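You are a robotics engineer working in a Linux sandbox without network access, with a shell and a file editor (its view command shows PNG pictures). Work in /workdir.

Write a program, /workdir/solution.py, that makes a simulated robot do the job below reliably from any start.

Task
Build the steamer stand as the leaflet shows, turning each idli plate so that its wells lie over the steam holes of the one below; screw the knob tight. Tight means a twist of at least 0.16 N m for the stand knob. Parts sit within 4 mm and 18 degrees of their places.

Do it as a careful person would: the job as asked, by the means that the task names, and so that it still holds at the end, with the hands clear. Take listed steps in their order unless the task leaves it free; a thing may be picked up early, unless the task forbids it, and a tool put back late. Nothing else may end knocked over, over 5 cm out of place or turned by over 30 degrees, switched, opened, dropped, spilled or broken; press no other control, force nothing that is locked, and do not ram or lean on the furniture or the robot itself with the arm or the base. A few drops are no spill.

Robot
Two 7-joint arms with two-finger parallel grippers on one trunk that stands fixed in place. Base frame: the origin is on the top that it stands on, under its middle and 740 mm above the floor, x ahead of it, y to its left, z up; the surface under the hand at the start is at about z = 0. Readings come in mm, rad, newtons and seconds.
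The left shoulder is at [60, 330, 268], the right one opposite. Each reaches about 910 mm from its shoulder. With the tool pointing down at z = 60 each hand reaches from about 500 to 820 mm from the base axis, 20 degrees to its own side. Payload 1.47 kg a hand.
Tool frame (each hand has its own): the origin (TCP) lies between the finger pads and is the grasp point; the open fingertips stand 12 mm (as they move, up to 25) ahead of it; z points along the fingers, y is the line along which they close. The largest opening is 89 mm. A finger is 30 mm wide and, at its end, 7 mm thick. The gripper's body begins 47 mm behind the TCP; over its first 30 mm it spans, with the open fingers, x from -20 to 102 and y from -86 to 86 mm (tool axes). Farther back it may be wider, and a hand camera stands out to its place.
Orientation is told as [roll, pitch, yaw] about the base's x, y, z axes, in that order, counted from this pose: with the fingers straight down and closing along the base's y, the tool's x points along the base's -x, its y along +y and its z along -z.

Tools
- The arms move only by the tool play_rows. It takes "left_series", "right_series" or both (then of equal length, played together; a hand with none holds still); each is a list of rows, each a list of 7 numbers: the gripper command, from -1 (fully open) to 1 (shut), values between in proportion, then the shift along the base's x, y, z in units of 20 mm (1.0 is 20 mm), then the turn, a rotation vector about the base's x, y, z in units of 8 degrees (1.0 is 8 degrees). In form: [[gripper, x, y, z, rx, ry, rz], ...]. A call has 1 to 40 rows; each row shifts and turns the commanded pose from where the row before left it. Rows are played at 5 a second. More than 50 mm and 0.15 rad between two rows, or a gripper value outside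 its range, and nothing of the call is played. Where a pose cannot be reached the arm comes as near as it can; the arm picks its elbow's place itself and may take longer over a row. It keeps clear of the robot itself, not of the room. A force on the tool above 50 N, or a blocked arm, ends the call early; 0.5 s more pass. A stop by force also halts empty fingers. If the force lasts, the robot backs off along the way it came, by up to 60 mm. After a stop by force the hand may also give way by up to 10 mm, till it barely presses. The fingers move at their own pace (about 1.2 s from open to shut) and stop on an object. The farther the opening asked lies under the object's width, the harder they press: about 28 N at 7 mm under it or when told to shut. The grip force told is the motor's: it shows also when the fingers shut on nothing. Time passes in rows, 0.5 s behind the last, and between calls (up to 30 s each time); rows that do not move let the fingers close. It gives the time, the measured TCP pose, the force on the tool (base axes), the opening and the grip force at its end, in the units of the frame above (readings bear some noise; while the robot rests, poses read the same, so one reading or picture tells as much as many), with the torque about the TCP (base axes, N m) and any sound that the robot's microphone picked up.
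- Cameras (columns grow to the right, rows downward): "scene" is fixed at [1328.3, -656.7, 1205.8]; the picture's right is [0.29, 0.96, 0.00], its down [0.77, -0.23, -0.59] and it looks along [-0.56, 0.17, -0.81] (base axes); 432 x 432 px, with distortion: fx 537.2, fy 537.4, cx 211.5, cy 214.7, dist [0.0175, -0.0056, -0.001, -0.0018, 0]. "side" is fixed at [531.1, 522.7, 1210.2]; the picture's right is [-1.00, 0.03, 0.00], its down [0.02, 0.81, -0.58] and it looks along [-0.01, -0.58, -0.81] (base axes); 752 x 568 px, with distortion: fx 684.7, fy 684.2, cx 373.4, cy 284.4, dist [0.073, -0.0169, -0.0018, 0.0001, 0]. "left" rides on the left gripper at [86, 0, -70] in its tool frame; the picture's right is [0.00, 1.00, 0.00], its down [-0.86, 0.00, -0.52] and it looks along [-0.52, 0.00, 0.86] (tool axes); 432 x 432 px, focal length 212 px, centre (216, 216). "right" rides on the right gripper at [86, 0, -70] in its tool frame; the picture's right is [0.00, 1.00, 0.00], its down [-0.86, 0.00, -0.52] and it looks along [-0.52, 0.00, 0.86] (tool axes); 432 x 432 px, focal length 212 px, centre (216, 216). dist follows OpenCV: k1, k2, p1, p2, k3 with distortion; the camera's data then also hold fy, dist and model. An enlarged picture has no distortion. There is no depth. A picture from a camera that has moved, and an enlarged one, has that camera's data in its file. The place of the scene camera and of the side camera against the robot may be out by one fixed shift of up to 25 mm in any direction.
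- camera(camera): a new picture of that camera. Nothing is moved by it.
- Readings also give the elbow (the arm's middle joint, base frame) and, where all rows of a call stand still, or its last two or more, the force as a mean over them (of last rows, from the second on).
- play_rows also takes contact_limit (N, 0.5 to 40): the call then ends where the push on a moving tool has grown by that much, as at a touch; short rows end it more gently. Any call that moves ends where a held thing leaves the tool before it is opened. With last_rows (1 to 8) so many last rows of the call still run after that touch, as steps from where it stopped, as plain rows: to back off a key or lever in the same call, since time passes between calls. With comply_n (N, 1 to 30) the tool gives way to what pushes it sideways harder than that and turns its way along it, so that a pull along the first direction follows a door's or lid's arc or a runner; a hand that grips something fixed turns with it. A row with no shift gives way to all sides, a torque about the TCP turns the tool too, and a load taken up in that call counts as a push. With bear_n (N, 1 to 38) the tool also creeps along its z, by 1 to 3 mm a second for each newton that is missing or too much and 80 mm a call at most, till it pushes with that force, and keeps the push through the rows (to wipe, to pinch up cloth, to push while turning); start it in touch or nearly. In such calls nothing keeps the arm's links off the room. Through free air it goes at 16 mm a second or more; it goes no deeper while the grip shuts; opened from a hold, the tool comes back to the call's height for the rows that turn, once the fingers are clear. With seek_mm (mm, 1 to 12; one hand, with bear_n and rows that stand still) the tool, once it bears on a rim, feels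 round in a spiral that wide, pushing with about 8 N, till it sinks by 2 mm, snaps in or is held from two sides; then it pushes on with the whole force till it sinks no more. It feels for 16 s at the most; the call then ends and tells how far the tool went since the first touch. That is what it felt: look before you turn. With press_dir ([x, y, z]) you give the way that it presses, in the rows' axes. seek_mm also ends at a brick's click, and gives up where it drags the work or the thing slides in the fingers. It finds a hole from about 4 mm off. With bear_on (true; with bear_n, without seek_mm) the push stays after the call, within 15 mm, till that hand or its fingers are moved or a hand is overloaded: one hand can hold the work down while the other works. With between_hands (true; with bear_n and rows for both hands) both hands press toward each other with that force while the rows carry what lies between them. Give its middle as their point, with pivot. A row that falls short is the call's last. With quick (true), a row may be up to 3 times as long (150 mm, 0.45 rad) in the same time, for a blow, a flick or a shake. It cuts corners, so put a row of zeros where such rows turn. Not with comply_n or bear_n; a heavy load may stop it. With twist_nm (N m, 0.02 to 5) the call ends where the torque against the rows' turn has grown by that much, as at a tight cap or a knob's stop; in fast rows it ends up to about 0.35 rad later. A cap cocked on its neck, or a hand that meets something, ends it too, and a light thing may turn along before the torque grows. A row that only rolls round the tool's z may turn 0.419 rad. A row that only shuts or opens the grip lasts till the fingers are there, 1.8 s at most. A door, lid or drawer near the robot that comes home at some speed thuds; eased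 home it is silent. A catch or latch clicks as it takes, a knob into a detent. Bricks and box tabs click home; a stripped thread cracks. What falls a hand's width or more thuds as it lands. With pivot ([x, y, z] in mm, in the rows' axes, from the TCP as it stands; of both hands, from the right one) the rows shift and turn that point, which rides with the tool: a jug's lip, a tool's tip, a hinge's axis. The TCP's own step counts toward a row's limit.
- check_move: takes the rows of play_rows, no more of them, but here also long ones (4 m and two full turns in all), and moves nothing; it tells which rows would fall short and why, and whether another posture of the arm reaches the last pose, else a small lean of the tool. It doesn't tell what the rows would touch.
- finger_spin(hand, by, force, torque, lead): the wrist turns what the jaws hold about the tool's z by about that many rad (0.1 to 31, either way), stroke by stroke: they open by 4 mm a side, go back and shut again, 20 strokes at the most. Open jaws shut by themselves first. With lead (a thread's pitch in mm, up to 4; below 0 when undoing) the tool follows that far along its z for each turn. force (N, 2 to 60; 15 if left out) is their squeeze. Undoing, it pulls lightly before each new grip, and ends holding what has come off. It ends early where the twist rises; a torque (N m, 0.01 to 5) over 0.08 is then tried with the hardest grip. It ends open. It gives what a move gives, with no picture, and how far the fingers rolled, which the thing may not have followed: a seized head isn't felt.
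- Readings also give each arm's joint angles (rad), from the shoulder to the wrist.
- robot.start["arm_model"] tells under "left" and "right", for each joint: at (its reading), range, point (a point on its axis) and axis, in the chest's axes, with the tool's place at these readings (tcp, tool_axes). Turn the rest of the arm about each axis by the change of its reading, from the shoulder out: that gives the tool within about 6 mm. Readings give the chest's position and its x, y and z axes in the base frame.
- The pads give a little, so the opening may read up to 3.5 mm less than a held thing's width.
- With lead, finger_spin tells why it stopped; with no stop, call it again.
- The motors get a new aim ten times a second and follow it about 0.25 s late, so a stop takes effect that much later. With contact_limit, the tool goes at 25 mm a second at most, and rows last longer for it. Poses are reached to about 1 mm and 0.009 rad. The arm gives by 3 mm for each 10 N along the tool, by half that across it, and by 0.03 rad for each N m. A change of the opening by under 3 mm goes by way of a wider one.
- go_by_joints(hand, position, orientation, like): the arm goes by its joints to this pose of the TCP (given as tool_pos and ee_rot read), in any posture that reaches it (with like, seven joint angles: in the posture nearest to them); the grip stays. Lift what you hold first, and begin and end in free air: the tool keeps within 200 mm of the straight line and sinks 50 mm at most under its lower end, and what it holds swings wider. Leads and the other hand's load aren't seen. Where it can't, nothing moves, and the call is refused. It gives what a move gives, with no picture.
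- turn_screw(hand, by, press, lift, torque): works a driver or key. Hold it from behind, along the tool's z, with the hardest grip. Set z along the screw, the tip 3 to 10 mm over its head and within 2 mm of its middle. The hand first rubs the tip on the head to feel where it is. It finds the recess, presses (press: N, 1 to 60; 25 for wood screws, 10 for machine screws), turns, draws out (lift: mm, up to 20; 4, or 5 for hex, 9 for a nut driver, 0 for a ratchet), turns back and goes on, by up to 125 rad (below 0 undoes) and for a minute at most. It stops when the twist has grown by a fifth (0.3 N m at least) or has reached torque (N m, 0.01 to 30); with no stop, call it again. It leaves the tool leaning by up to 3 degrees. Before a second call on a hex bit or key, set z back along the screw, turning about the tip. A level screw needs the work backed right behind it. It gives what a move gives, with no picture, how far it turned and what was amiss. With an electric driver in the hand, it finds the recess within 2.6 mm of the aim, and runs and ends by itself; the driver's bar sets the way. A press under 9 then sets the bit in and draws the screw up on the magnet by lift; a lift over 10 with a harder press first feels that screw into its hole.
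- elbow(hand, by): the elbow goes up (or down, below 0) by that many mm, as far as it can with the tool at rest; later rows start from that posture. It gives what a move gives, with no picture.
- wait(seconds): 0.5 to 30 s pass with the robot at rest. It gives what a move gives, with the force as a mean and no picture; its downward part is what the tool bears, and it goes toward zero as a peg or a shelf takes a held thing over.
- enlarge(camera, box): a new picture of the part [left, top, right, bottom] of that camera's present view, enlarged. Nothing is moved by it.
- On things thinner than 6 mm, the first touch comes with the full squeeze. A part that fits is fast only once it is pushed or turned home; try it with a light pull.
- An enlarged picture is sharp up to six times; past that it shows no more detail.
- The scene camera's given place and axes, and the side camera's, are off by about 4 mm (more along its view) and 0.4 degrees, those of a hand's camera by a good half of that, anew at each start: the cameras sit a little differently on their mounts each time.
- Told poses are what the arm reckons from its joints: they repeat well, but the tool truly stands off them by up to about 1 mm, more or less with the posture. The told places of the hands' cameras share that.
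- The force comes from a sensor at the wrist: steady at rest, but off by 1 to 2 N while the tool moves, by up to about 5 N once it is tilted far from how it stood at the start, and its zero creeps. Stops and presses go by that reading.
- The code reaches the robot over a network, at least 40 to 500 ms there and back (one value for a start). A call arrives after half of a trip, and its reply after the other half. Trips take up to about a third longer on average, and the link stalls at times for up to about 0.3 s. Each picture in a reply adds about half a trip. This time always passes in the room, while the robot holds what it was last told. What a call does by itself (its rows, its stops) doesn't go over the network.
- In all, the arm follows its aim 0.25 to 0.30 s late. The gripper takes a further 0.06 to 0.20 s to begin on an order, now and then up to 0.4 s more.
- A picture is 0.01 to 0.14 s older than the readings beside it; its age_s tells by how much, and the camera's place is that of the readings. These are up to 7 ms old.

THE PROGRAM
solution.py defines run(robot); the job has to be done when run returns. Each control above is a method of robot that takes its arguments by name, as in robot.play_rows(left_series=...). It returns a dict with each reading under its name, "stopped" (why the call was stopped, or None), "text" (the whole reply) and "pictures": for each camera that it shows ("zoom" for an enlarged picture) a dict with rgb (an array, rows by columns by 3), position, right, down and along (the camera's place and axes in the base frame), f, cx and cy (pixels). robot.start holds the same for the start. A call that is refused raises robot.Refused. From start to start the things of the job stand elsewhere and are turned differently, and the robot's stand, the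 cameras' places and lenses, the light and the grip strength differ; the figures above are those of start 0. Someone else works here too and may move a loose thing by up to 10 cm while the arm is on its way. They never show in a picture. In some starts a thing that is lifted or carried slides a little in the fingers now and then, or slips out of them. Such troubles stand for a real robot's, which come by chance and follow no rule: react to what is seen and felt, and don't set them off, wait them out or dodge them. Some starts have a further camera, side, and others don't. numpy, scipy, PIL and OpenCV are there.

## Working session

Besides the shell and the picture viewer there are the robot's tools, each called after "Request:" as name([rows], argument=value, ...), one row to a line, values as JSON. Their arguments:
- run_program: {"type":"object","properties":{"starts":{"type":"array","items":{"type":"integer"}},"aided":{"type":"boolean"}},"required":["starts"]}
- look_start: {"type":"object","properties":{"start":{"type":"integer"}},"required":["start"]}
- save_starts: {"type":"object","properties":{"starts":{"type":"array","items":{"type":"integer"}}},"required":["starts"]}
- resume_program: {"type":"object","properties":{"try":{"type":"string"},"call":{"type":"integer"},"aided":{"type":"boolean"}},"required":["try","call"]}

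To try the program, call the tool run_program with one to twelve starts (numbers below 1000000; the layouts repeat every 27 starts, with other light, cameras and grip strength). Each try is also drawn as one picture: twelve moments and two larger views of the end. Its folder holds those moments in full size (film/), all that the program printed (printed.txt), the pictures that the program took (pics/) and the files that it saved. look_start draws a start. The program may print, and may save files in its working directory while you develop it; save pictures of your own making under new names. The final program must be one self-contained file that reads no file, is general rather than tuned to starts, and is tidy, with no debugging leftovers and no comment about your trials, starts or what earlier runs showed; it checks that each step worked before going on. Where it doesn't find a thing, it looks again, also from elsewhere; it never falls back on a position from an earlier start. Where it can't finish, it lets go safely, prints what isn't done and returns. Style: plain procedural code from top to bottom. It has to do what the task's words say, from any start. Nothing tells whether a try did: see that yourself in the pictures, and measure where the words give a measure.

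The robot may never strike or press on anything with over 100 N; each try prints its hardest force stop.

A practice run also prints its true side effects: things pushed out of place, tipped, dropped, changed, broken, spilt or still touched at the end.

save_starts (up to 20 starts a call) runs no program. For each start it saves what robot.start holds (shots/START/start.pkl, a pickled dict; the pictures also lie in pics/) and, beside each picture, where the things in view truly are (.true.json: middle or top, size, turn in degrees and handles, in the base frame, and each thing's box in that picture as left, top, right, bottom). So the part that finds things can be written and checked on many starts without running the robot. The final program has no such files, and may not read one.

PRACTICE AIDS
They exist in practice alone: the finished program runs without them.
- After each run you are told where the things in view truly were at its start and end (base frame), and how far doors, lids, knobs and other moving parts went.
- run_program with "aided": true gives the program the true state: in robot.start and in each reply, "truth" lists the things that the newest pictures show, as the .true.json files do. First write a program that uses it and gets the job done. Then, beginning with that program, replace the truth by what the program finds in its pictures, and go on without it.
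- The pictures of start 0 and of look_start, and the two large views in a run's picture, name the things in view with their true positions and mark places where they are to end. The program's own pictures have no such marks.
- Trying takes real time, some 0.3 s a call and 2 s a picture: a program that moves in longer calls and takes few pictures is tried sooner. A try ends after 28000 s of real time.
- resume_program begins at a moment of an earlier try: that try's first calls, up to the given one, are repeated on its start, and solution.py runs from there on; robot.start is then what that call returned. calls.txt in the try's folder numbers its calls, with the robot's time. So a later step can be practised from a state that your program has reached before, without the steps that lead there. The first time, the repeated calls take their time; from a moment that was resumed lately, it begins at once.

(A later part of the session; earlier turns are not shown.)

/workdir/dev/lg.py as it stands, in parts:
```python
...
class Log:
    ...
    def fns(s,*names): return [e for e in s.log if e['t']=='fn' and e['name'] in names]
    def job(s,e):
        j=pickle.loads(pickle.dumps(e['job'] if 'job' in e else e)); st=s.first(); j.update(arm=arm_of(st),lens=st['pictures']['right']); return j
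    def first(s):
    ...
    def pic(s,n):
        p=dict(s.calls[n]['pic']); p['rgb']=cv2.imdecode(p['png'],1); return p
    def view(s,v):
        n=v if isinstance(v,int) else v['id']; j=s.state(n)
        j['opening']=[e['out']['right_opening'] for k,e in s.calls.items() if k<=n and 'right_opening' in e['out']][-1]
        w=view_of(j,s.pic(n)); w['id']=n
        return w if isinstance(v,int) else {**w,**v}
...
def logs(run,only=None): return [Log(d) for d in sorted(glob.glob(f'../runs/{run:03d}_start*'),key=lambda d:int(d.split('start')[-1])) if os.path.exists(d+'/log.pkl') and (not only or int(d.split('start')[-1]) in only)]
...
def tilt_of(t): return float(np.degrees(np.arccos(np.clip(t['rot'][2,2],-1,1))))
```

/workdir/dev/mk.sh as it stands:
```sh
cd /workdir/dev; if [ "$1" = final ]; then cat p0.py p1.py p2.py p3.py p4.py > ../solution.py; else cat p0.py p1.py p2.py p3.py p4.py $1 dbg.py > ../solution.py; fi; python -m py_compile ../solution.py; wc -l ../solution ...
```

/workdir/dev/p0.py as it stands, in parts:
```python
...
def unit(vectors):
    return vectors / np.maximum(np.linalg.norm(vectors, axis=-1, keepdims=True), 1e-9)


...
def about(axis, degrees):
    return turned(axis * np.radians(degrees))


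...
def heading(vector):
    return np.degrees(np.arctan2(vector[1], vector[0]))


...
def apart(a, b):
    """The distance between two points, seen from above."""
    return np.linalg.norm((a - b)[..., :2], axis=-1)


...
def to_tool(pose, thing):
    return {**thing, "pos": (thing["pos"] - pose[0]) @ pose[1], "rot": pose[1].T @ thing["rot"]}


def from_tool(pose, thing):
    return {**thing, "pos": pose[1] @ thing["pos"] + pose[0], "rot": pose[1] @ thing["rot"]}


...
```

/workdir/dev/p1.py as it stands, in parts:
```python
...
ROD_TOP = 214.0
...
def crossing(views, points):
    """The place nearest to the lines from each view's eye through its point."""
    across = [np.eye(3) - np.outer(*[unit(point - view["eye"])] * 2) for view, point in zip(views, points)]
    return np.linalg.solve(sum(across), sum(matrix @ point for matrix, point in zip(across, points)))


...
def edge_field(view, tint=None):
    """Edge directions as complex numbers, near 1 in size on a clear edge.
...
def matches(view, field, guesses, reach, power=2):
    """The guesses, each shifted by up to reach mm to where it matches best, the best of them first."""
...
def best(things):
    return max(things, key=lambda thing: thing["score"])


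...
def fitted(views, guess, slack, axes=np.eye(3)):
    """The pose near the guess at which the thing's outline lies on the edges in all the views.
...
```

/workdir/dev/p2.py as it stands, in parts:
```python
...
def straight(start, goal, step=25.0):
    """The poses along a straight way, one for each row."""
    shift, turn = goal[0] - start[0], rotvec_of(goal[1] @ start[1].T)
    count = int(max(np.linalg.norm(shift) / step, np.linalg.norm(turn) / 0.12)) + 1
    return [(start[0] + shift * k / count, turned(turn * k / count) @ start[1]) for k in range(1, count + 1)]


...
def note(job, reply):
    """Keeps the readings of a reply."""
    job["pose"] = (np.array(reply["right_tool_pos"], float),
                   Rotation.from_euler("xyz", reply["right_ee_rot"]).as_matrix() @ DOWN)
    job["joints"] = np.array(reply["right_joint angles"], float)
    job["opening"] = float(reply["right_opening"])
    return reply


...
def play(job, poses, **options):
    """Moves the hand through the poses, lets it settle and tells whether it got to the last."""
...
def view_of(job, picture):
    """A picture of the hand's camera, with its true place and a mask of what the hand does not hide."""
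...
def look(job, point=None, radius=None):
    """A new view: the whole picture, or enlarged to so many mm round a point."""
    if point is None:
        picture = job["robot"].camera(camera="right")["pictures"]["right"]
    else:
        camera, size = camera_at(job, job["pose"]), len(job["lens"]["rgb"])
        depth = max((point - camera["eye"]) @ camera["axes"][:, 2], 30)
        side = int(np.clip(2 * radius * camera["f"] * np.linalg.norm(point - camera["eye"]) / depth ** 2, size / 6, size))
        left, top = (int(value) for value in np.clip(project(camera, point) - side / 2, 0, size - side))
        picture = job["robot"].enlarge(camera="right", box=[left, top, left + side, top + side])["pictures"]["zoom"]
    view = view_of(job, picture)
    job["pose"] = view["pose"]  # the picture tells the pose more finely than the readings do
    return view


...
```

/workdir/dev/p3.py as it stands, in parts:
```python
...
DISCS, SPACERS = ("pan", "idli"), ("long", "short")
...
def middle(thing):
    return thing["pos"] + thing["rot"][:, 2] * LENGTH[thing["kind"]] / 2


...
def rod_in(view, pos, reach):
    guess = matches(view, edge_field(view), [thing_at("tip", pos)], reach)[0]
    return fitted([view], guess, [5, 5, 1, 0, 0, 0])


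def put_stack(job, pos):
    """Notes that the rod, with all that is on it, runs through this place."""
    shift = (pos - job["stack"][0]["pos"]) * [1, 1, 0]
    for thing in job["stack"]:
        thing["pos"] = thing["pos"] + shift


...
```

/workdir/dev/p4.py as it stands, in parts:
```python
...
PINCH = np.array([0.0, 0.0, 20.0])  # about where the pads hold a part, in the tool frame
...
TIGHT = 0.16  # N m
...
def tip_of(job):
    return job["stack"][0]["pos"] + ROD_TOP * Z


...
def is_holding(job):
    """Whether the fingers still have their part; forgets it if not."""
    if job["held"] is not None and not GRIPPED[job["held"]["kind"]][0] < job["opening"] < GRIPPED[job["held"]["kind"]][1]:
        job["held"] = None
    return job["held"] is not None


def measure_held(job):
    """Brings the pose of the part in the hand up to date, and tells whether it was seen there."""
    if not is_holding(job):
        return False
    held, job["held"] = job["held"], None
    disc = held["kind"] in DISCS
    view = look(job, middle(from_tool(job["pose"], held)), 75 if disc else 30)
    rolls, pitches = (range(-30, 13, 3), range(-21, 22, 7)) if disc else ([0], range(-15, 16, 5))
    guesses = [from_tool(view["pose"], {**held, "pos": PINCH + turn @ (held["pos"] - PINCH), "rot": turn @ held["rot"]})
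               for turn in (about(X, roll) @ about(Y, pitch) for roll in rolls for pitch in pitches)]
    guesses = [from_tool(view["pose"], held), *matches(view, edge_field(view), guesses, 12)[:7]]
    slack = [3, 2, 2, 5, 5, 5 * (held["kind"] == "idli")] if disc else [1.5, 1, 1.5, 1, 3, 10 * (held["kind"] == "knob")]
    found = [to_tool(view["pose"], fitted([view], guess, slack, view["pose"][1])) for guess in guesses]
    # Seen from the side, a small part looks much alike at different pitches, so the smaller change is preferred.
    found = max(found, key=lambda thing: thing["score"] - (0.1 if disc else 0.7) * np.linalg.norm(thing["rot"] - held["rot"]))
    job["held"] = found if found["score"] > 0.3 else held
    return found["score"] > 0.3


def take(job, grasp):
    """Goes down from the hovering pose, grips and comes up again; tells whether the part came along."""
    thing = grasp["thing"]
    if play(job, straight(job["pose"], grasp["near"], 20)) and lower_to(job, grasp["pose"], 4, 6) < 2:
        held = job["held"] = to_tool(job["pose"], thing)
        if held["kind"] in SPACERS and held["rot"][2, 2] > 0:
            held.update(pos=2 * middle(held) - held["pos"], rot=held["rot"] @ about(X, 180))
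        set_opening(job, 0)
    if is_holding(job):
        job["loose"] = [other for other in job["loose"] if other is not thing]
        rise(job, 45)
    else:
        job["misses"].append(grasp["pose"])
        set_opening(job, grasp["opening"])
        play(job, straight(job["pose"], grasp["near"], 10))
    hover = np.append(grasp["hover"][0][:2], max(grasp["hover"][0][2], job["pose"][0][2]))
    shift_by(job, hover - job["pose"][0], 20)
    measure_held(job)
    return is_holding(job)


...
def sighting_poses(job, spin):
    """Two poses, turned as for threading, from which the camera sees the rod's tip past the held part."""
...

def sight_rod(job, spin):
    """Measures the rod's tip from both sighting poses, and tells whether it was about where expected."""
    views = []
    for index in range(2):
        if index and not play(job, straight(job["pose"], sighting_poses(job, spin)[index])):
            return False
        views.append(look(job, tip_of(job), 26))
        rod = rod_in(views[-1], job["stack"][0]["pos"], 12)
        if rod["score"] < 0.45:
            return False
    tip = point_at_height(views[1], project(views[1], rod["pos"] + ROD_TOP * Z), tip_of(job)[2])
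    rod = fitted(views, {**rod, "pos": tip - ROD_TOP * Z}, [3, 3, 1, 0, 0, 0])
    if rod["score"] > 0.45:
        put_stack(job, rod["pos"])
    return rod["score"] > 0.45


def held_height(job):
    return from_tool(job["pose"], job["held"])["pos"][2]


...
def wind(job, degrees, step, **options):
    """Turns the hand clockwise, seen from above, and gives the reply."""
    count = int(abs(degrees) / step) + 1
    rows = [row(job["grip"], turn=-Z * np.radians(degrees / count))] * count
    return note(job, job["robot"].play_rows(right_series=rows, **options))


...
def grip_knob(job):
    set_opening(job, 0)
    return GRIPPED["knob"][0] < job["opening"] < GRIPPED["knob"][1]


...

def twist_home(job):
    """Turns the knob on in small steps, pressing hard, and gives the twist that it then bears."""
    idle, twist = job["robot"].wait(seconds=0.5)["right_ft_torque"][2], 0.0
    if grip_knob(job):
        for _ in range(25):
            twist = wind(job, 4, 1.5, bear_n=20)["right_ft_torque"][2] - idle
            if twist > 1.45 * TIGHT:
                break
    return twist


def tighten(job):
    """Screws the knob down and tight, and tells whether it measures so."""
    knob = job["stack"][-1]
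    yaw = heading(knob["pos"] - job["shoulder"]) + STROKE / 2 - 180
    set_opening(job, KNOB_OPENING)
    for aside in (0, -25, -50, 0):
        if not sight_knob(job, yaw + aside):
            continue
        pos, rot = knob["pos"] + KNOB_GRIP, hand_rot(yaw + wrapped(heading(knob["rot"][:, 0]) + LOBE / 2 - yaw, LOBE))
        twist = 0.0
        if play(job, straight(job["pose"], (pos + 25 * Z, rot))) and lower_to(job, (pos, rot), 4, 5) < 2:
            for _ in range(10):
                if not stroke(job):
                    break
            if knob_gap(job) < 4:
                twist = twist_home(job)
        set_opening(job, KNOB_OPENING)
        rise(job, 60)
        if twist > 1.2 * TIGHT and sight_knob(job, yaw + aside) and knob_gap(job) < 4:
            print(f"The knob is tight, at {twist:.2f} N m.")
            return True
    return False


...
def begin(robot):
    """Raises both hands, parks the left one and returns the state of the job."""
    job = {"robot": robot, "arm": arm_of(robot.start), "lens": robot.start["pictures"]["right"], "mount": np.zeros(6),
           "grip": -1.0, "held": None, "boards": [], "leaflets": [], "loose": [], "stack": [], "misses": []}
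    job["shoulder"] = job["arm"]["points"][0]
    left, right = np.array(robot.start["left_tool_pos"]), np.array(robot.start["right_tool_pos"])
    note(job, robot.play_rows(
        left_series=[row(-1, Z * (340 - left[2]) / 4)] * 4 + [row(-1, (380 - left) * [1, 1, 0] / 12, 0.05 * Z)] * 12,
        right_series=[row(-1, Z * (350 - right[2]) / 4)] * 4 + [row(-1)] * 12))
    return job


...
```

View /workdir/view/a.png

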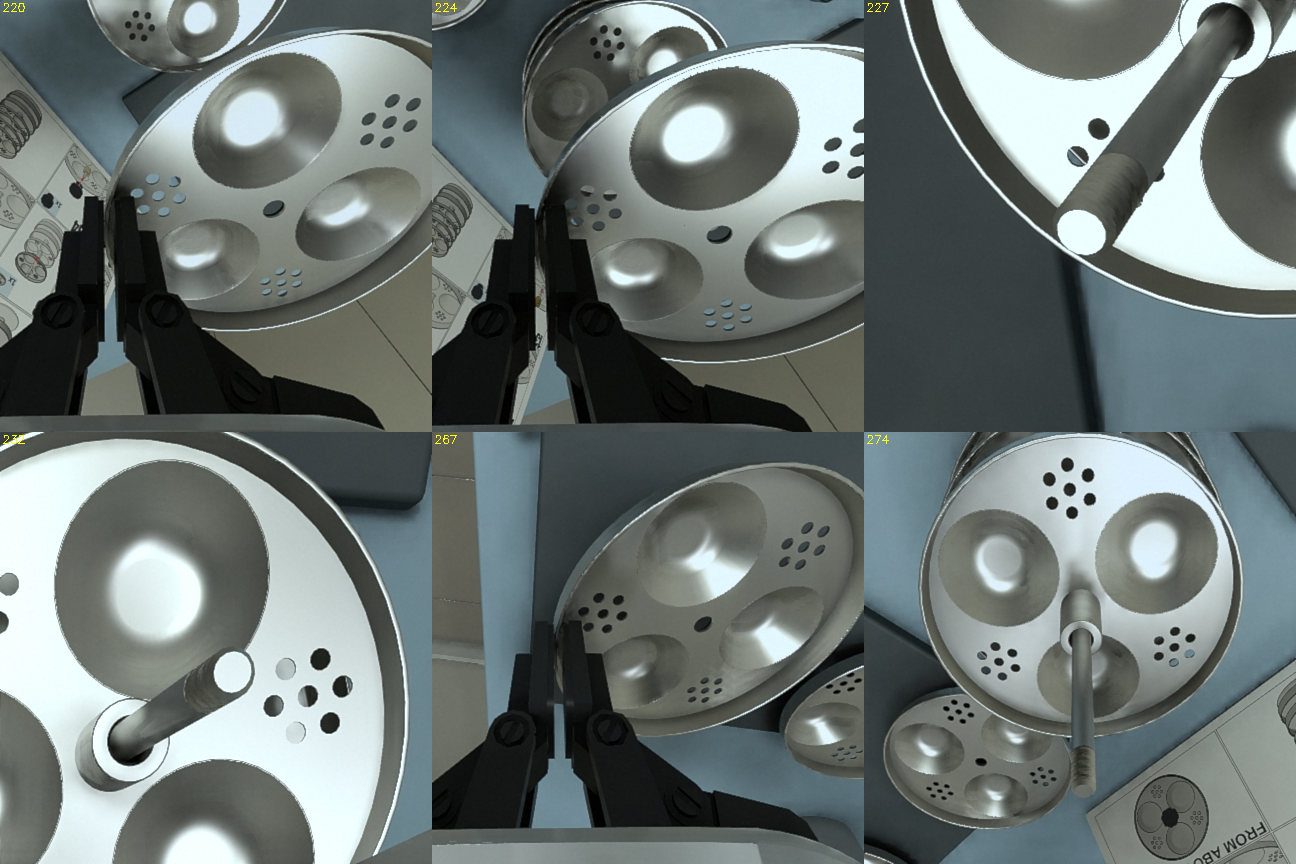

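```bash
cd /workdir/dev && cat tv.py | head -40; cat > t34.py <<'E'
from lg import *
f1=lambda v:'('+','.join(f'{x:5.1f}' for x in v)+')'
L=logs(21,[185])[0]
for i,e in enumerate(L.log):
    if e['t']=='fn' and e['name']=='measure_held' and 212<e['n']<268:
        h=e['job']['held']; print(e['n'],'prior',f1(h['pos']),f1(np.degrees(h['rot'][:2,2])),'spin %.1f'%heading(h['rot'][:,0]))
        for x in [x for x in L.log[i+1:] if x['t']=='fn' and x['name']=='fitted'][:8]:
            h=to_tool(x['args'][0][0]['pose'],x['out']); print('    ',f1(h['pos']),f1(np.degrees(h['rot'][:2,2])),'spin %.1f'%heading(h['rot'][:,0]),'%.2f'%h['score'])
# rod estimators
import collections
R=collections.defaultdict(list)
for L in logs(20)+logs(21):
    E=collections.defaultdict(list)
    for i,e in enumerate(L.log):
        if e['t']=='fn' and e['name']=='sight_rod':
            sub=[x for x in L.log[i+1:i+30] if x['t']=='fn' and x['n']<=e['end']]
            r=[x for x in sub if x['name']=='rod_in'][:2]
            jf=[x for x in sub if x['name']=='fitted' and len(x['args'][0])==2]
            if not jf: continue
            views=[x['args'][0] for x in r]; tips=[x['out']['pos']+ROD_TOP*Z for x in r]
            E['joint'].append(jf[0]['out']['pos'][:2]); R['score'].append(jf[0]['out']['score'])
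            c=crossing(views,tips); E['cross'].append(c[:2]); E['mean'].append(np.mean(tips,0)[:2]); E['second'].append(tips[1][:2])
            A=[np.eye(3)-np.outer(*[unit(t-v['eye'])]*2) for v,t in zip(views,tips)]; W=np.outer(Z,Z)*10
            E['fixz'].append(np.linalg.solve(sum(A)+W,sum(a@t for a,t in zip(A,tips))+W@tip_of(e['job']))[:2])
            R['dz'].append(c[2]-tip_of(e['job'])[2]); R['diff'].append(np.linalg.norm(tips[0]-tips[1]))
    for k,v in E.items(): R[k]+=list(np.linalg.norm(v-np.median(v,0),axis=1))
for k,v in R.items(): print(k,np.round(np.percentile(v,[0,5,50,90,97,99,100]),2))
E
python t34.py
```

```text
import pickle,sys,time
import numpy as np,cv2
from util import save,tile
exec(open('p0.py').read()+open('p1.py').read())
np.set_printoptions(suppress=True,linewidth=200,precision=2)
S8=[27,29,30,33,34,35,12,13,19,21]
KN={'dhokla pan':'pan','idli plate':'idli','long spacer':'long','short spacer':'short','stand knob':'knob','steamer stand':'stand','steamer stand leaflet':'leaflet','plate board':'board','pan board':'board'}
def log8(s): return pickle.load(open(f'../runs/008_start{s}/log.pkl','rb'))
def mk(p):
    v=dict(eye=np.array(p['position'],float),axes=np.array([p['right'],p['down'],p['along']],float).T,f=p['f'],centre=np.array([p['cx'],p['cy']])-.5,rgb=p['rgb'].astype(np.float32))
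    m=np.ones(p['rgb'].shape[:2],np.uint8)
    for poly in ([(0,340),(85,285),(110,243),(142,243),(145,325),(100,368),(330,368),(290,325),(292,243),(325,243),(350,285),(432,340),(432,432),(0,432)],):
        q=(np.array(poly)-216)/212.3*p['f']+[p['cx'],p['cy']]; cv2.fillPoly(m,[q.astype(np.int32)],0)
    v['clear']=m; return v
def draw(v,things,k=2,crop=None):
    im=cv2.resize(np.clip(v['rgb'],0,255).astype(np.uint8),None,fx=k,fy=k,interpolation=cv2.INTER_CUBIC)
    for t in things:
        px=drawn_outline(v,t)[1]
        for u,w in px: cv2.circle(im,(int(round((u+.5)*k-.5)),int(round((w+.5)*k-.5))),1,(255,0,0),-1)
    if crop:
        c=((project(v,outline(things[0],v['eye'])[0]).mean(0)+.5)*k); im=cv2.getRectSubPix(im,(crop,crop),(float(int(c[0]))+.5,float(int(c[1]))+.5))
    return im
def mkc(p,s):
    v=mk(p); x=pickle.load(open('cal8.pkl','rb'))[s]
    return dict(v,eye=v['eye']+v['axes']@x[:3],axes=v['axes']@turned(np.radians(x[3:6])))
def rz_map(items,rs,zs,centres=[(0,0)],n=72):
    "mean edge strength of rings (r,z) over (view,thing) items"
    M=np.zeros((len(zs),len(rs))); N=0
    a=np.arange(n)*2*np.pi/n; e=np.c_[np.cos(a),np.sin(a),0*a]; tg=np.c_[-np.sin(a),np.cos(a),0*a]
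    for v,t in items:
        g=cv2.GaussianBlur(v['rgb'].mean(2),(0,0),.6); gx=cv2.Sobel(g,-1,1,0)/8; gy=cv2.Sobel(g,-1,0,1)/8
        for c in centres:
            P=(np.r_[c,0]+rs[None,:,None,None]*e+zs[:,None,None,None]*Z)@t['rot'].T+t['pos']
            px=project(v,P); al=unit(project(v,P+.1*tg@t['rot'].T)-px); co=[px[...,1],px[...,0]]
            d=map_coordinates(gx,co,order=1)*al[...,1]-map_coordinates(gy,co,order=1)*al[...,0]
            M+=(np.sqrt(np.abs(d))*map_coordinates(v['clear'],co,order=0)).mean(2); N+=1
    return M/N
def show_rz(M,rs,zs,k=6):
    im=cv2.applyColorMap((255*(M-M.min())/np.ptp(M)).astype(np.uint8),cv2.COLORMAP_JET)[::-1,:,::-1]; im=cv2.resize(im,(400,300),interpolation=cv2.INTER_LINEAR).copy()
    pk=peaks(M,M.min()+.35*np.ptp(M),7)[:5]; print('   peaks r,z',[(round(float(rs[u]),2),round(float(zs[w]),1),round(float(M[w,u]),2)) for u,w in pk])
214 prior (  0.1, 68.1, 28.2) (  0.0, -0.0) spin -22.8
     (  0.8, 67.8, 29.1) ( -0.0,  1.1) spin -23.0 0.80
     (  0.9, 67.7, 29.0) ( -0.0,  1.3) spin -22.8 0.80
     (  0.6, 68.1, 29.5) ( -0.1,  1.0) spin -23.1 0.79
     ( -1.3, 68.7, 31.8) (  6.6,  2.0) spin -23.7 0.37
     (  0.1, 68.1, 29.3) (  5.6,  0.8) spin -23.3 0.40
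     (  1.6, 67.5, 28.3) ( -3.8,  0.7) spin -22.8 0.50
     (  2.0, 66.6, 25.8) (  5.1, -0.3) spin -22.1 0.35
     ( -4.2, 71.9, 34.8) (  7.8,  4.1) spin -24.4 0.37
219 prior (  0.8, 67.8, 29.1) ( -0.0,  1.1) spin -23.0
     (  1.2, 66.9, 28.5) ( -0.3,  0.9) spin -22.7 0.24
     ( -0.8, 69.7, 35.8) ( -5.9,  7.3) spin -22.4 0.31
     (  4.1, 64.9, 30.1) ( -0.9,  2.8) spin -21.0 0.43
     ( -0.1, 69.4, 32.2) (  0.5,  4.9) spin -22.6 0.28
     ( -3.7, 71.2, 39.8) ( -0.4, 10.0) spin -22.1 0.29
     (  1.8, 66.9, 32.9) ( -3.2,  4.5) spin -21.3 0.42
     (  5.8, 63.7, 28.5) ( -6.8,  1.1) spin -24.1 0.34
     (  1.7, 67.2, 33.3) ( 13.7,  4.7) spin -23.3 0.26
223 prior (  4.1, 64.9, 30.1) ( -0.9,  2.8) spin -21.0
     (  3.8, 64.8, 29.8) ( -1.6,  2.4) spin -21.5 0.17
     (  1.1, 68.6, 23.3) (  0.6, -6.0) spin -19.9 0.74
     (  2.1, 67.8, 22.2) (  0.9, -4.2) spin -18.7 0.70
     ( -2.5, 71.6, 27.0) (  7.5, -0.2) spin -19.6 0.34
     ( -2.3, 71.1, 26.2) ( -7.2, -0.1) spin -21.3 0.27
     (  5.0, 65.8, 19.3) ( -6.9, -5.3) spin -21.7 0.37
     (  1.5, 68.3, 23.1) (  3.8, -3.8) spin -19.0 0.49
     (  1.9, 67.9, 21.6) (  3.4, -5.3) spin -18.7 0.54
266 prior (  1.1, 68.6, 23.3) (  0.6, -6.0) spin -19.9
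     (  1.2, 69.6, 23.6) (  3.3, -3.7) spin -17.4 0.23
     (  3.1, 64.5, 37.0) ( -2.5,  8.7) spin -16.0 0.52
     (  3.5, 66.2, 37.7) ( -0.4,  6.0) spin -19.6 0.30
     (  4.7, 63.1, 35.0) ( -5.9,  1.3) spin -18.6 0.30
     (  4.3, 66.3, 34.5) (  1.2,  3.0) spin -20.1 0.28
     (  4.9, 65.8, 30.9) ( -5.4, -0.1) spin -18.9 0.30
     (  4.7, 66.4, 34.3) (  6.4,  3.0) spin -21.2 0.28
     (  4.2, 65.0, 37.5) (-11.0,  6.8) spin -16.6 0.27
score [0.39 0.52 0.68 0.8  0.83 0.85 0.86]
dz [-1.23 -0.72 -0.13  0.42  0.71  0.79  1.02]
diff [0.09 0.16 0.42 0.74 0.86 0.94 0.98]
joint [0.   0.07 0.45 1.24 2.41 3.64 4.24]
cross [0.   0.05 0.41 1.25 2.43 3.63 4.38]
mean [0.   0.07 0.41 1.34 2.36 3.63 4.48]
second [0.   0.07 0.48 1.41 2.56 3.53 4.5 ]
fixz [0.   0.08 0.41 1.28 2.46 3.67 4.43]
```

```bash
cd /workdir/dev && cat > t35.py <<'E'
from lg import *
import collections
f1=lambda v:'('+','.join(f'{x:5.1f}' for x in v)+')'
def moved(held,turn): return {**held, "pos": PINCH + turn @ (held["pos"] - PINCH), "rot": turn @ held["rot"]}
def rnd(view,held,turns,reach,n):
    guesses=[from_tool(view["pose"],moved(held,t)) for t in turns]
    guesses=[from_tool(view["pose"], held), *matches(view, edge_field(view), guesses, reach)[:n]]
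    slack = [3, 2, 2, 5, 5, 5 * (held["kind"] == "idli")]
    found=[to_tool(view["pose"], fitted([view], g, slack, view["pose"][1])) for g in guesses]
    return max(found, key=lambda t: t["score"] - 0.1*np.linalg.norm(t["rot"] - held["rot"]))
T0=[about(X, roll) @ about(Y, pitch) for roll in range(-30,13,3) for pitch in range(-21,22,7)]
T1=[about(X, roll) @ about(Y, pitch)@about(Z,s) for roll in (-3,0,3) for pitch in (-3,0,3) for s in (-4,0,4)]
def old(v,h): return rnd(v,h,T0,12,7)
def twice(v,h): return old(v,old(v,h))
def fine(v,h): return rnd(v,old(v,h),T1,8,7)
def fine2(v,h): return rnd(v,fine(v,h),T1,8,7)
cases=[]
for L in logs(21,[185,178,167,180]):
    for i,e in enumerate(L.log):
        if e['t']=='fn' and e['name']=='measure_held' and e['end']>e['n'] and e['job']['held']['kind'] in DISCS:
            x=[x for x in L.log[i+1:i+20] if x['t']=='fn' and x['name']=='fitted'][:8]
            j=L.job(e); h=j['held']; j['held']=None; v=view_of(j,L.pic(e['end']))
            b=to_tool(v['pose'],best([y['out'] for y in x]))
            if L.name=='185' and e['end'] in(220,267):
                for f in(old,twice,fine,fine2):
                    t=time.time(); o=f(v,h); print(e['end'],f.__name__,f1(o['pos']),f1(np.degrees(o['rot'][:2,2])),'spin %.1f'%heading(o['rot'][:,0]),'%.2f'%o['score'],'%.1fs'%(time.time()-t))
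            else: cases.append((v,b))
rng=np.random.default_rng(0); R=collections.defaultdict(list)
for v,b in cases:
    h=moved(b,about(X,rng.uniform(-8,8))@about(Y,rng.uniform(-8,8))@about(Z,rng.uniform(-6,6))); h['pos']=h['pos']+rng.uniform(-1,1,3)*[4,1,3]
    o=old(v,h); o2=old(v,o); o3=rnd(v,o,T1,8,7); o4=rnd(v,o3,T1,8,7)
    for k,x in(('old',o),('twice',o2),('fine',o3),('fine2',o4)): R[b['kind'],k].append((np.linalg.norm(((x['pos']-b['pos'])@b['rot'])[:2]),b['score']-x['score']))
for k,v in sorted(R.items()): v=np.array(v); print(k,len(v),'err',np.round(np.percentile(v[:,0],[50,80,90,100]),2),'bad',(v[:,1]>.08).sum())
E
timeout 550 python t35.py
```

```text
220 old (  4.1, 64.9, 30.1) ( -0.9,  2.8) spin -21.0 0.43 0.3s
220 twice (  1.3, 67.9, 33.5) (  0.4,  3.1) spin -19.7 0.73 0.7s
220 fine (  1.5, 67.6, 33.2) (  0.4,  3.1) spin -19.6 0.74 0.5s
220 fine2 (  1.5, 67.5, 33.2) (  0.2,  3.0) spin -19.7 0.73 0.6s
267 old (  3.1, 64.5, 37.0) ( -2.5,  8.7) spin -16.0 0.52 0.3s
267 twice (  0.8, 65.7, 39.9) ( -0.9,  8.6) spin -16.3 0.77 0.6s
267 fine (  0.8, 65.7, 39.9) ( -0.9,  8.6) spin -16.3 0.77 0.4s
267 fine2 (  0.9, 65.6, 39.8) ( -0.9,  8.6) spin -16.3 0.77 0.6s
('idli', 'fine') 50 err [0.2  0.56 0.97 4.11] bad 3
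('idli', 'fine2') 50 err [0.12 0.51 0.62 1.56] bad 0
('idli', 'old') 50 err [1.15 3.58 4.5  9.42] bad 25
('idli', 'twice') 50 err [0.41 1.81 3.73 9.33] bad 14
('pan', 'fine') 24 err [0.67 2.2  2.31 3.16] bad 0
('pan', 'fine2') 24 err [0.47 2.14 2.38 3.14] bad 0
('pan', 'old') 24 err [1.02 2.16 2.36 3.15] bad 0
('pan', 'twice') 24 err [1.28 2.16 2.26 3.16] bad 0
```

```bash
cd /workdir/dev && python - <<'E'
import re
p=open('p4.py').read()
a=p.index('def measure_held(job):'); b=p.index('def take(job, grasp):')
p=p[:a]+'''def held_in(view, held, rolls, pitches, spins):
    """The pose in the hand that best explains the view, if the part may have turned by so much between the pads."""
    disc = held["kind"] in DISCS
    turns = [about(X, roll) @ about(Y, pitch) @ about(Z, spin) for roll in rolls for pitch in pitches for spin in spins]
    guesses = [from_tool(view["pose"], {**held, "pos": PINCH + turn @ (held["pos"] - PINCH), "rot": turn @ held["rot"]})
               for turn in turns]
    guesses = [from_tool(view["pose"], held), *matches(view, edge_field(view), guesses, 12)[:7]]
    slack = [3, 2, 2, 5, 5, 5 * (held["kind"] == "idli")] if disc else [1.5, 1, 1.5, 1, 3, 10 * (held["kind"] == "knob")]
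    found = [to_tool(view["pose"], fitted([view], guess, slack, view["pose"][1])) for guess in guesses]
    # Seen from the side, a small part looks much alike at different pitches, so the smaller change is preferred.
    return max(found, key=lambda thing: thing["score"] - (0.1 if disc else 0.7) * np.linalg.norm(thing["rot"] - held["rot"]))


def measure_held(job):
    """Brings the pose of the part in the hand up to date, and tells whether it was seen there."""
    if not is_holding(job):
        return False
    held, job["held"] = job["held"], None
    centre = middle(from_tool(job["pose"], held))
    if held["kind"] in DISCS:
        view = look(job, centre, 75)
        found = held_in(view, held, range(-30, 13, 3), range(-21, 22, 7), [0])
        while (finer := held_in(view, found, (-3, 0, 3), (-3, 0, 3), (-4, 0, 4)))["score"] > found["score"] + 0.025:
            found = finer
    else:
        found = held_in(look(job, centre, 30), held, [0], range(-15, 16, 5), [0])
    job["held"] = found if found["score"] > 0.3 else held
    return found["score"] > 0.3


'''+p[b:]
a=p.index('def sight_rod(job, spin):'); b=p.index('def held_height(job):')
p=p[:a]+'''def sight_rod(job, spin):
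    """Measures the rod's tip from both sighting poses, and tells whether it was about where expected."""
    views, tips = [], []
    for pose in sighting_poses(job, spin):
        if views and not play(job, straight(job["pose"], pose)):
            return False
        views.append(look(job, tip_of(job), 26))
        rod = rod_in(views[-1], job["stack"][0]["pos"], 12)
        if rod["score"] < 0.45:
            return False
        tips.append(rod["pos"] + ROD_TOP * Z)
    tip = crossing(views, tips)
    if abs(tip[2] - tip_of(job)[2]) > 4:
        return False
    put_stack(job, tip)
    return True


'''+p[b:]
a=p.index('def twist_home(job):'); b=p.index('def tighten(job):')
p=p[:a]+'''def twist_home(job):
    """Turns the knob on in small steps and gives the twist that it then bears."""
    idle, height, twist = job["robot"].wait(seconds=0.5)["right_ft_torque"][2], job["pose"][0][2], 0.0
    if grip_knob(job):
        for _ in range(25):
            twist = wind(job, 4, 1.5, bear_n=8)["right_ft_torque"][2] - idle
            # Fingers that slide down the knob must stop short of the top plate.
            if twist > 1.45 * TIGHT or job["pose"][0][2] < height - 8:
                break
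    return twist


'''+p[b:]
open('p4.py','w').write(p.replace('''"mount": np.zeros(6),
           "grip": -1.0, "held": None, "boards": [], "leaflets": [], "loose": [], "stack": [], "misses": []}''','''
           "mount": np.zeros(6), "bias": np.zeros(3), "grip": -1.0, "held": None,
           "boards": [], "leaflets": [], "loose": [], "stack": [], "misses": []}''').replace('["right"], \n','["right"],\n'))
p=open('p2.py').read()
p=p.replace('''(np.array(reply["right_tool_pos"], float),''','''(reply["right_tool_pos"] + job["bias"],''')
p=p.replace('''    job["pose"] = view["pose"]  # the picture tells the pose more finely than the readings do
''','''    # A picture tells the pose more finely than the readings do, and shows by how much they are off.
    job["bias"] += 0.15 * (view["pose"][0] - job["pose"][0])
    job["pose"] = view["pose"]
''')
open('p2.py','w').write(p)
E
sed -i "s/j.update(arm=arm_of(st)/j.setdefault('bias',np.zeros(3)); j.update(arm=arm_of(st)/" lg.py
tail -22 p4.py; for a in "172 178 193" "167 276 291" "175 337 353" "182 299 314" "184 157 171"; do echo "== $a"; python tr.py 21 $a | cut -c1-130 | grep -v -e enlarge -e add_part| head -18; done
```

```text
def begin(robot):
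    """Raises both hands, parks the left one and returns the state of the job."""
    job = {"robot": robot, "arm": arm_of(robot.start), "lens": robot.start["pictures"]["right"],
           "mount": np.zeros(6), "bias": np.zeros(3), "grip": -1.0, "held": None,
           "boards": [], "leaflets": [], "loose": [], "stack": [], "misses": []}
    job["shoulder"] = job["arm"]["points"][0]
    left, right = np.array(robot.start["left_tool_pos"]), np.array(robot.start["right_tool_pos"])
    note(job, robot.play_rows(
        left_series=[row(-1, Z * (340 - left[2]) / 4)] * 4 + [row(-1, (380 - left) * [1, 1, 0] / 12, 0.05 * Z)] * 12,
        right_series=[row(-1, Z * (350 - right[2]) / 4)] * 4 + [row(-1)] * 12))
    return job


def run(robot):
    job = begin(robot)
    try:
        undone = build(job)
    except robot.Refused as refusal:
        undone = [f"all after part {len(job['stack'])} of {len(ORDER)}, since the robot refused a call ({refusal})"]
    withdraw(job)
    print("Not done: " + "; ".join(undone) + "." if undone else "The steamer stand is built.")
== 172 178 193
  178 disc_in idli (551.5,-266.9,97.9) tilt 0 s0.75 
  178 rise True 
  178 fetch False 
  178 plan_grasp long (643.5,-167.4,0.0) cost 107 open 31 lean 32 
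179 262s play 1 (548.0,-240.0,294.7) F(-0.2,0.2,0.1) o 30.7 
180 263s go_b  (644.1,-154.7,138.4) F(0.4,0.7,0.1) o 30.7 
  180 look_again True 
  181 small_part_in long (643.6,-167.0,0.5) tilt 0 s0.83 
  181 plan_grasp long (643.6,-167.4,0.0) cost 106 open 31 lean 32 
  181 take False 
182 265s play 5 (642.7,-155.7,63.6) F(-0.1,0.4,0.2) o 30.7 
183 268s play 9 contact=6 (643.5,-155.3,33.3) F(-0.3,0.4,0.1) o 30.7 
184 270s play 1 (643.4,-154.6,33.7) F(-0.1,0.5,0.1) o 0.0 
185 271s play 1 (643.4,-154.6,33.6) F(-0.1,0.4,-0.2) o 30.7 
186 273s play 4 (643.7,-154.7,63.6) F(0.3,0.1,0.5) o 30.7 
187 274s play 5 (643.7,-154.8,138.4) F(0.0,0.2,0.2) o 30.7 
  187 measure_held False 
  187 look_round None cpu7
== 167 276 291
  276 make_room None 
  276 plan_grasp knob (639.7,-411.6,12.0) cost 119 open 47 lean 0 
  276 rise True 
  276 fetch False 
  276 plan_grasp idli (293.3,-9.8,25.6) cost 120 open 22 lean 0 
277 418s play 1 (516.1,-335.6,294.7) F(-0.8,0.1,-0.3) o 21.8 
278 420s go_b  (293.5,59.3,158.4) F(-0.1,-0.2,0.6) o 21.8 
  278 look_again True 
  279 disc_in idli (293.4,-9.7,24.1) tilt 1 s0.67 
  279 plan_grasp idli (293.4,-9.7,24.1) cost 119 open 22 lean 1 
  279 take False 
280 423s play 5 (292.0,59.0,81.4) F(0.2,-0.5,0.3) o 21.8 
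281 426s play 9 contact=6 (294.0,59.2,52.0) F(0.3,-0.3,0.7) o 21.8 
282 427s play 1 (293.9,59.2,52.0) F(0.2,-0.2,0.7) o 0.0 
283 429s play 1 (293.9,59.2,51.9) F(0.0,-0.2,0.8) o 22.1 
284 431s play 4 (292.6,59.0,81.6) F(0.1,-0.2,0.5) o 22.1 
285 433s play 5 (293.5,58.8,156.2) F(0.3,-0.2,0.4) o 22.1 
  285 measure_held False 
== 175 337 353
  337 disc_in idli (518.4,-356.6,183.6) tilt 1 s0.64 
  337 rise True 
  337 fetch False 
  337 plan_grasp short (665.6,-225.3,-0.0) cost 129 open 31 lean 0 
338 502s play 1 (517.0,-384.8,312.9) F(0.2,-0.4,-0.1) o 30.7 
339 503s go_b  (621.7,-232.3,319.9) F(0.1,0.1,-0.2) o 30.7 
340 505s go_b  (665.4,-225.0,133.4) F(-0.1,-0.4,-0.3) o 30.7 
  340 look_again True 
  341 small_part_in short (665.9,-225.2,-0.2) tilt 0 s0.86 
  341 plan_grasp short (665.9,-225.3,-0.0) cost 128 open 31 lean 0 
  341 take False 
342 507s play 5 (666.2,-225.2,58.7) F(-0.1,-0.6,-0.5) o 30.7 
343 509s play 9 contact=6 (666.1,-225.5,29.1) F(0.3,-0.6,0.2) o 30.7 
344 511s play 1 (666.1,-225.6,29.0) F(-0.1,-0.4,-0.3) o 0.0 
345 512s play 1 (666.1,-225.6,28.9) F(0.0,-0.2,-0.3) o 30.7 
346 514s play 5 (665.9,-225.1,59.3) F(0.1,-0.4,-0.5) o 30.7 
347 516s play 5 (665.3,-224.7,134.3) F(0.0,-0.7,0.0) o 30.7 
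  347 measure_held False 
== 182 299 314
  299 disc_in idli (512.5,-360.1,155.6) tilt 0 s0.71 
  299 rise True 
  299 fetch False 
  299 plan_grasp long (806.5,-354.1,0.0) cost 147 open 31 lean 15 
300 429s play 1 (510.5,-388.1,295.2) F(0.3,-0.1,0.0) o 30.8 
301 431s go_b  (802.8,-357.8,139.0) F(0.2,-0.1,0.3) o 30.8 
  301 look_again True 
  302 small_part_in long (807.5,-355.0,0.4) tilt 0 s0.75 
  302 plan_grasp long (807.7,-354.8,0.0) cost 146 open 31 lean 15 
  302 take False 
303 433s play 5 (803.2,-359.4,65.7) F(-0.1,0.3,0.1) o 30.8 
304 435s play 9 contact=6 (804.2,-359.1,34.8) F(0.3,0.1,0.4) o 30.8 
305 437s play 1 (804.1,-359.1,34.5) F(0.1,0.0,0.3) o 0.0 
306 438s play 1 (804.1,-359.1,34.4) F(0.3,0.0,0.4) o 30.8 
307 440s play 4 (803.7,-358.5,64.1) F(0.6,0.2,0.2) o 30.8 
308 442s play 5 (804.0,-359.1,139.7) F(0.1,0.4,0.2) o 30.8 
  308 measure_held False 
  308 look_round None cpu10
== 184 157 171
  157 make_room None 
  157 plan_grasp long (646.9,-227.7,-0.0) cost 114 open 31 lean 0 
  157 plan_grasp long (674.5,-281.9,12.0) cost 119 open 31 lean 0 
  157 rise True 
  157 fetch False 
  157 plan_grasp idli (320.1,33.0,25.0) cost 120 open 22 lean 0 
158 248s play 1 (511.3,-341.3,295.2) F(-0.3,0.3,-0.1) o 22.0 
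159 251s go_b  (387.8,39.6,157.4) F(-0.4,-0.2,-0.2) o 22.0 
  159 look_again True 
  160 disc_in idli (320.3,32.6,24.1) tilt 0 s0.78 
  160 plan_grasp idli (320.3,32.6,24.1) cost 119 open 22 lean 0 
  160 take False 
161 253s play 5 (388.3,40.2,82.3) F(-0.4,0.1,-0.2) o 22.0 
162 256s play 9 contact=6 (387.9,38.7,51.8) F(0.1,0.6,0.5) o 22.0 
163 257s play 1 (387.9,38.8,52.0) F(-0.2,-0.1,0.9) o 0.0 
164 259s play 1 (387.9,38.8,52.2) F(0.1,0.2,0.5) o 22.0 
165 261s play 5 (388.2,39.5,82.2) F(-0.3,0.2,-0.8) o 22.0 
166 262s play 5 (388.0,39.4,157.4) F(-0.3,0.1,-0.3) o 22.0 
```

```bash
cd /workdir/dev && python tr.py 21 165 390 425 | cut -c1-130; python - <<'E'
from lg import *
f1=lambda v:'('+','.join(f'{x:5.1f}' for x in v)+')'
L=logs(21,[165])[0]
for n in range(395,412): o=L.calls[n]['out']; print(n,o['right_ee_rot'],f1(np.sum(L.calls[n]['kw']['right_series'],0)[1:4]*20),o['right_joint angles'])
for s,n in((172,181),(167,279),(175,341),(182,302),(184,160)):
    L=logs(21,[s])[0]; e=[e for e in L.fns('take') if e['n']==n][0]; t=e['args'][1]['thing']
    j=[x for x in L.fns('fetch') if x['n']>n][0]['job']
    new=[u for u in j['loose'] if u['kind']==t['kind'] and all(apart(u['pos'],w['pos'])>6 for w in e['job']['loose'])]
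    print(s,t['kind'],[(round(float(apart(u['pos'],t['pos']))),round(tilt_of(u))) for u in new])
E
```

```text
390 576s go_b  (537.5,-359.9,288.1) F(-0.4,-0.3,-0.1) o 48.4 
391 enlarge
392 580s go_b  (537.5,-360.4,288.0) F(-0.3,-0.3,0.0) o 48.4 
393 enlarge
  393 knob_in knob (537.5,-359.5,207.3) tilt 0 s0.64 
  393 knob_in knob (538.3,-360.7,206.4) tilt 0 s0.61 
394 582s play 4 (538.0,-358.6,266.2) F(-0.2,-0.2,0.0) o 48.4 
395 584s play 8 contact=5 (538.4,-360.6,241.0) F(-0.3,-0.2,0.0) T 0.0 j7 -2.025 o 48.4 
  395 stroke True 
396 586s play 1 (538.3,-360.6,241.2) F(-0.9,-0.2,0.4) o 31.9 
397 597s play 33 bear_n=6 twist_n=0.09 (541.2,-361.5,240.7) F(3.4,-1.1,6.2) T 0.03 j7 2.681 o 31.9 
398 599s play 1 (541.9,-361.7,240.4) F(-0.2,-0.2,0.1) T 0.0 j7 2.679 o 48.4 
399 602s play 12 (538.3,-359.9,235.8) F(-0.2,-0.1,-0.2) T 0.0 j7 -2.03 o 48.4 
400 603s play 2 (537.8,-360.5,240.3) F(-0.2,-0.1,0.0) T 0.0 j7 -2.026 o 48.4 
  400 stroke True 
401 605s play 1 (538.4,-359.9,241.2) F(2.5,0.4,-0.1) o 31.9 
402 614s play 33 bear_n=6 twist_n=0.09 (537.6,-358.3,239.9) F(-2.0,2.8,5.9) T 0.04 j7 2.686 o 31.9 
403 616s play 1 (537.6,-358.1,239.8) F(-0.4,0.0,-0.1) T 0.0 j7 2.686 o 48.4 
404 619s play 12 (537.1,-360.5,236.1) F(-0.3,-0.1,-0.1) T 0.0 j7 -2.032 o 48.4 
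405 620s play 2 (538.4,-359.7,239.3) F(-0.3,-0.2,0.0) T 0.0 j7 -2.025 o 48.4 
  405 stroke True 
406 621s play 1 (539.6,-359.0,240.3) F(2.3,0.7,0.2) o 31.9 
407 632s play 33 bear_n=6 twist_n=0.09 (540.6,-360.3,239.5) F(3.7,-0.5,6.2) T 0.03 j7 2.683 o 31.9 
408 634s play 1 (541.3,-360.4,239.5) F(-0.3,-0.1,0.0) T -0.01 j7 2.681 o 48.4 
409 638s play 12 (537.8,-359.6,234.5) F(-0.4,0.0,-0.1) T 0.0 j7 -2.03 o 48.4 
410 639s play 2 (537.9,-360.1,238.2) F(-0.6,-0.1,-0.1) T -0.01 j7 -2.028 o 48.4 
  410 stroke True 
411 640s play 1 (539.0,-359.6,238.6) F(2.3,0.6,0.2) o 31.9 
412 649s play 33 bear_n=6 twist_n=0.09 (537.9,-359.9,237.6) F(-3.6,0.5,5.1) T 0.03 j7 2.683 o 31.9 
413 651s play 1 (537.9,-359.9,237.5) F(-0.5,0.0,-0.1) T -0.01 j7 2.684 o 48.4 
414 654s play 12 (538.2,-359.7,233.8) F(-0.2,-0.1,-0.2) T -0.01 j7 -2.03 o 48.4 
415 655s play 2 (538.1,-359.6,237.7) F(-0.6,-0.2,-0.2) T -0.01 j7 -2.025 o 48.4 
  415 stroke True 
416 656s play 1 (539.0,-359.0,238.1) F(2.0,0.7,0.1) o 31.9 
417 664s play 33 bear_n=6 twist_n=0.09 (539.3,-359.5,236.8) F(2.4,0.0,4.6) T 0.02 j7 2.681 o 31.9 
418 665s play 1 (539.3,-359.5,236.8) F(-0.6,-0.3,0.0) T 0.0 j7 2.683 o 48.4 
419 668s play 12 (537.0,-360.1,232.8) F(-0.6,0.0,-0.2) T 0.0 j7 -2.033 o 48.4 
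420 670s play 2 (538.2,-359.7,235.7) F(-0.5,-0.2,0.0) T 0.0 j7 -2.026 o 48.4 
  420 stroke True 
421 671s play 1 (539.0,-359.2,235.9) F(1.9,0.3,-0.2) o 31.9 
422 679s play 33 bear_n=6 twist_n=0.09 (538.5,-360.0,234.6) F(-0.8,-0.4,6.2) T 0.02 j7 2.684 o 31.9 
423 681s play 1 (538.6,-360.0,234.6) F(-0.6,-0.3,-0.3) T 0.0 j7 2.686 o 48.0 
424 684s play 12 (537.7,-359.7,231.8) F(-0.6,-0.2,-0.2) T -0.01 j7 -2.032 o 48.0 
425 685s play 2 (537.9,-359.9,235.0) F(-0.5,-0.3,-0.2) T 0.0 j7 -2.026 o 48.0 
  425 stroke True 
395 [0.004, 0.003, -1.187] ( -0.3, -1.2,-25.2) [0.0, 0.023, -0.068, 1.977, 0.007, 1.14, -2.025]
396 [0.004, 0.003, -1.187] (  0.0,  0.0,  0.0) [0.0, 0.023, -0.068, 1.977, 0.007, 1.141, -2.025]
397 [0.002, -0.005, 0.388] (  0.0,  0.0,  0.0) [0.044, 0.031, -0.112, 1.969, 0.009, 1.136, 2.681]
398 [0.005, -0.004, 0.388] (  0.0,  0.0,  0.0) [0.042, 0.037, -0.113, 1.963, 0.012, 1.141, 2.679]
399 [0.001, 0.002, -1.176] (  0.0,  0.0,  0.0) [-0.019, 0.026, -0.044, 1.988, 0.003, 1.126, -2.03]
400 [0.002, 0.002, -1.182] ( -0.6,  0.1,  4.2) [-0.019, 0.023, -0.045, 1.979, 0.003, 1.138, -2.026]
401 [0.007, -0.002, -1.18] (  0.0,  0.0,  0.0) [-0.019, 0.021, -0.044, 1.981, 0.003, 1.134, -2.026]
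402 [0.003, 0.0, 0.392] (  0.0,  0.0,  0.0) [0.026, 0.023, -0.087, 1.979, 0.005, 1.14, 2.686]
403 [0.003, 0.0, 0.392] (  0.0,  0.0,  0.0) [0.026, 0.023, -0.087, 1.979, 0.005, 1.14, 2.686]
404 [0.004, 0.0, -1.176] (  0.0,  0.0,  0.0) [-0.03, 0.021, -0.035, 1.993, 0.003, 1.124, -2.032]
405 [0.002, 0.0, -1.182] (  0.6,  0.7,  3.0) [-0.03, 0.024, -0.033, 1.981, 0.003, 1.136, -2.025]
406 [0.006, 0.001, -1.182] (  0.0,  0.0,  0.0) [-0.028, 0.024, -0.033, 1.977, 0.003, 1.134, -2.025]
407 [-0.004, -0.01, 0.395] (  0.0,  0.0,  0.0) [0.021, 0.024, -0.086, 1.981, 0.003, 1.126, 2.683]
408 [0.0, -0.007, 0.392] (  0.0,  0.0,  0.0) [0.021, 0.03, -0.086, 1.976, 0.007, 1.129, 2.681]
409 [0.003, 0.003, -1.176] (  0.0,  0.0,  0.0) [-0.037, 0.026, -0.026, 1.991, 0.005, 1.122, -2.03]
410 [0.003, 0.002, -1.18] ( -0.1, -0.2,  3.7) [-0.037, 0.023, -0.028, 1.984, 0.005, 1.133, -2.028]
411 [0.005, 0.002, -1.178] (  0.0,  0.0,  0.0) [-0.037, 0.024, -0.026, 1.983, 0.005, 1.131, -2.028]
172 long [(91, 0)]
167 idli [(51, 0)]
175 short [(65, 0)]
182 long [(83, 0)]
184 idli [(63, 0)]
```

```bash
cd /workdir/dev && sh mk.sh
```

```text
1568 ../solution.py
```

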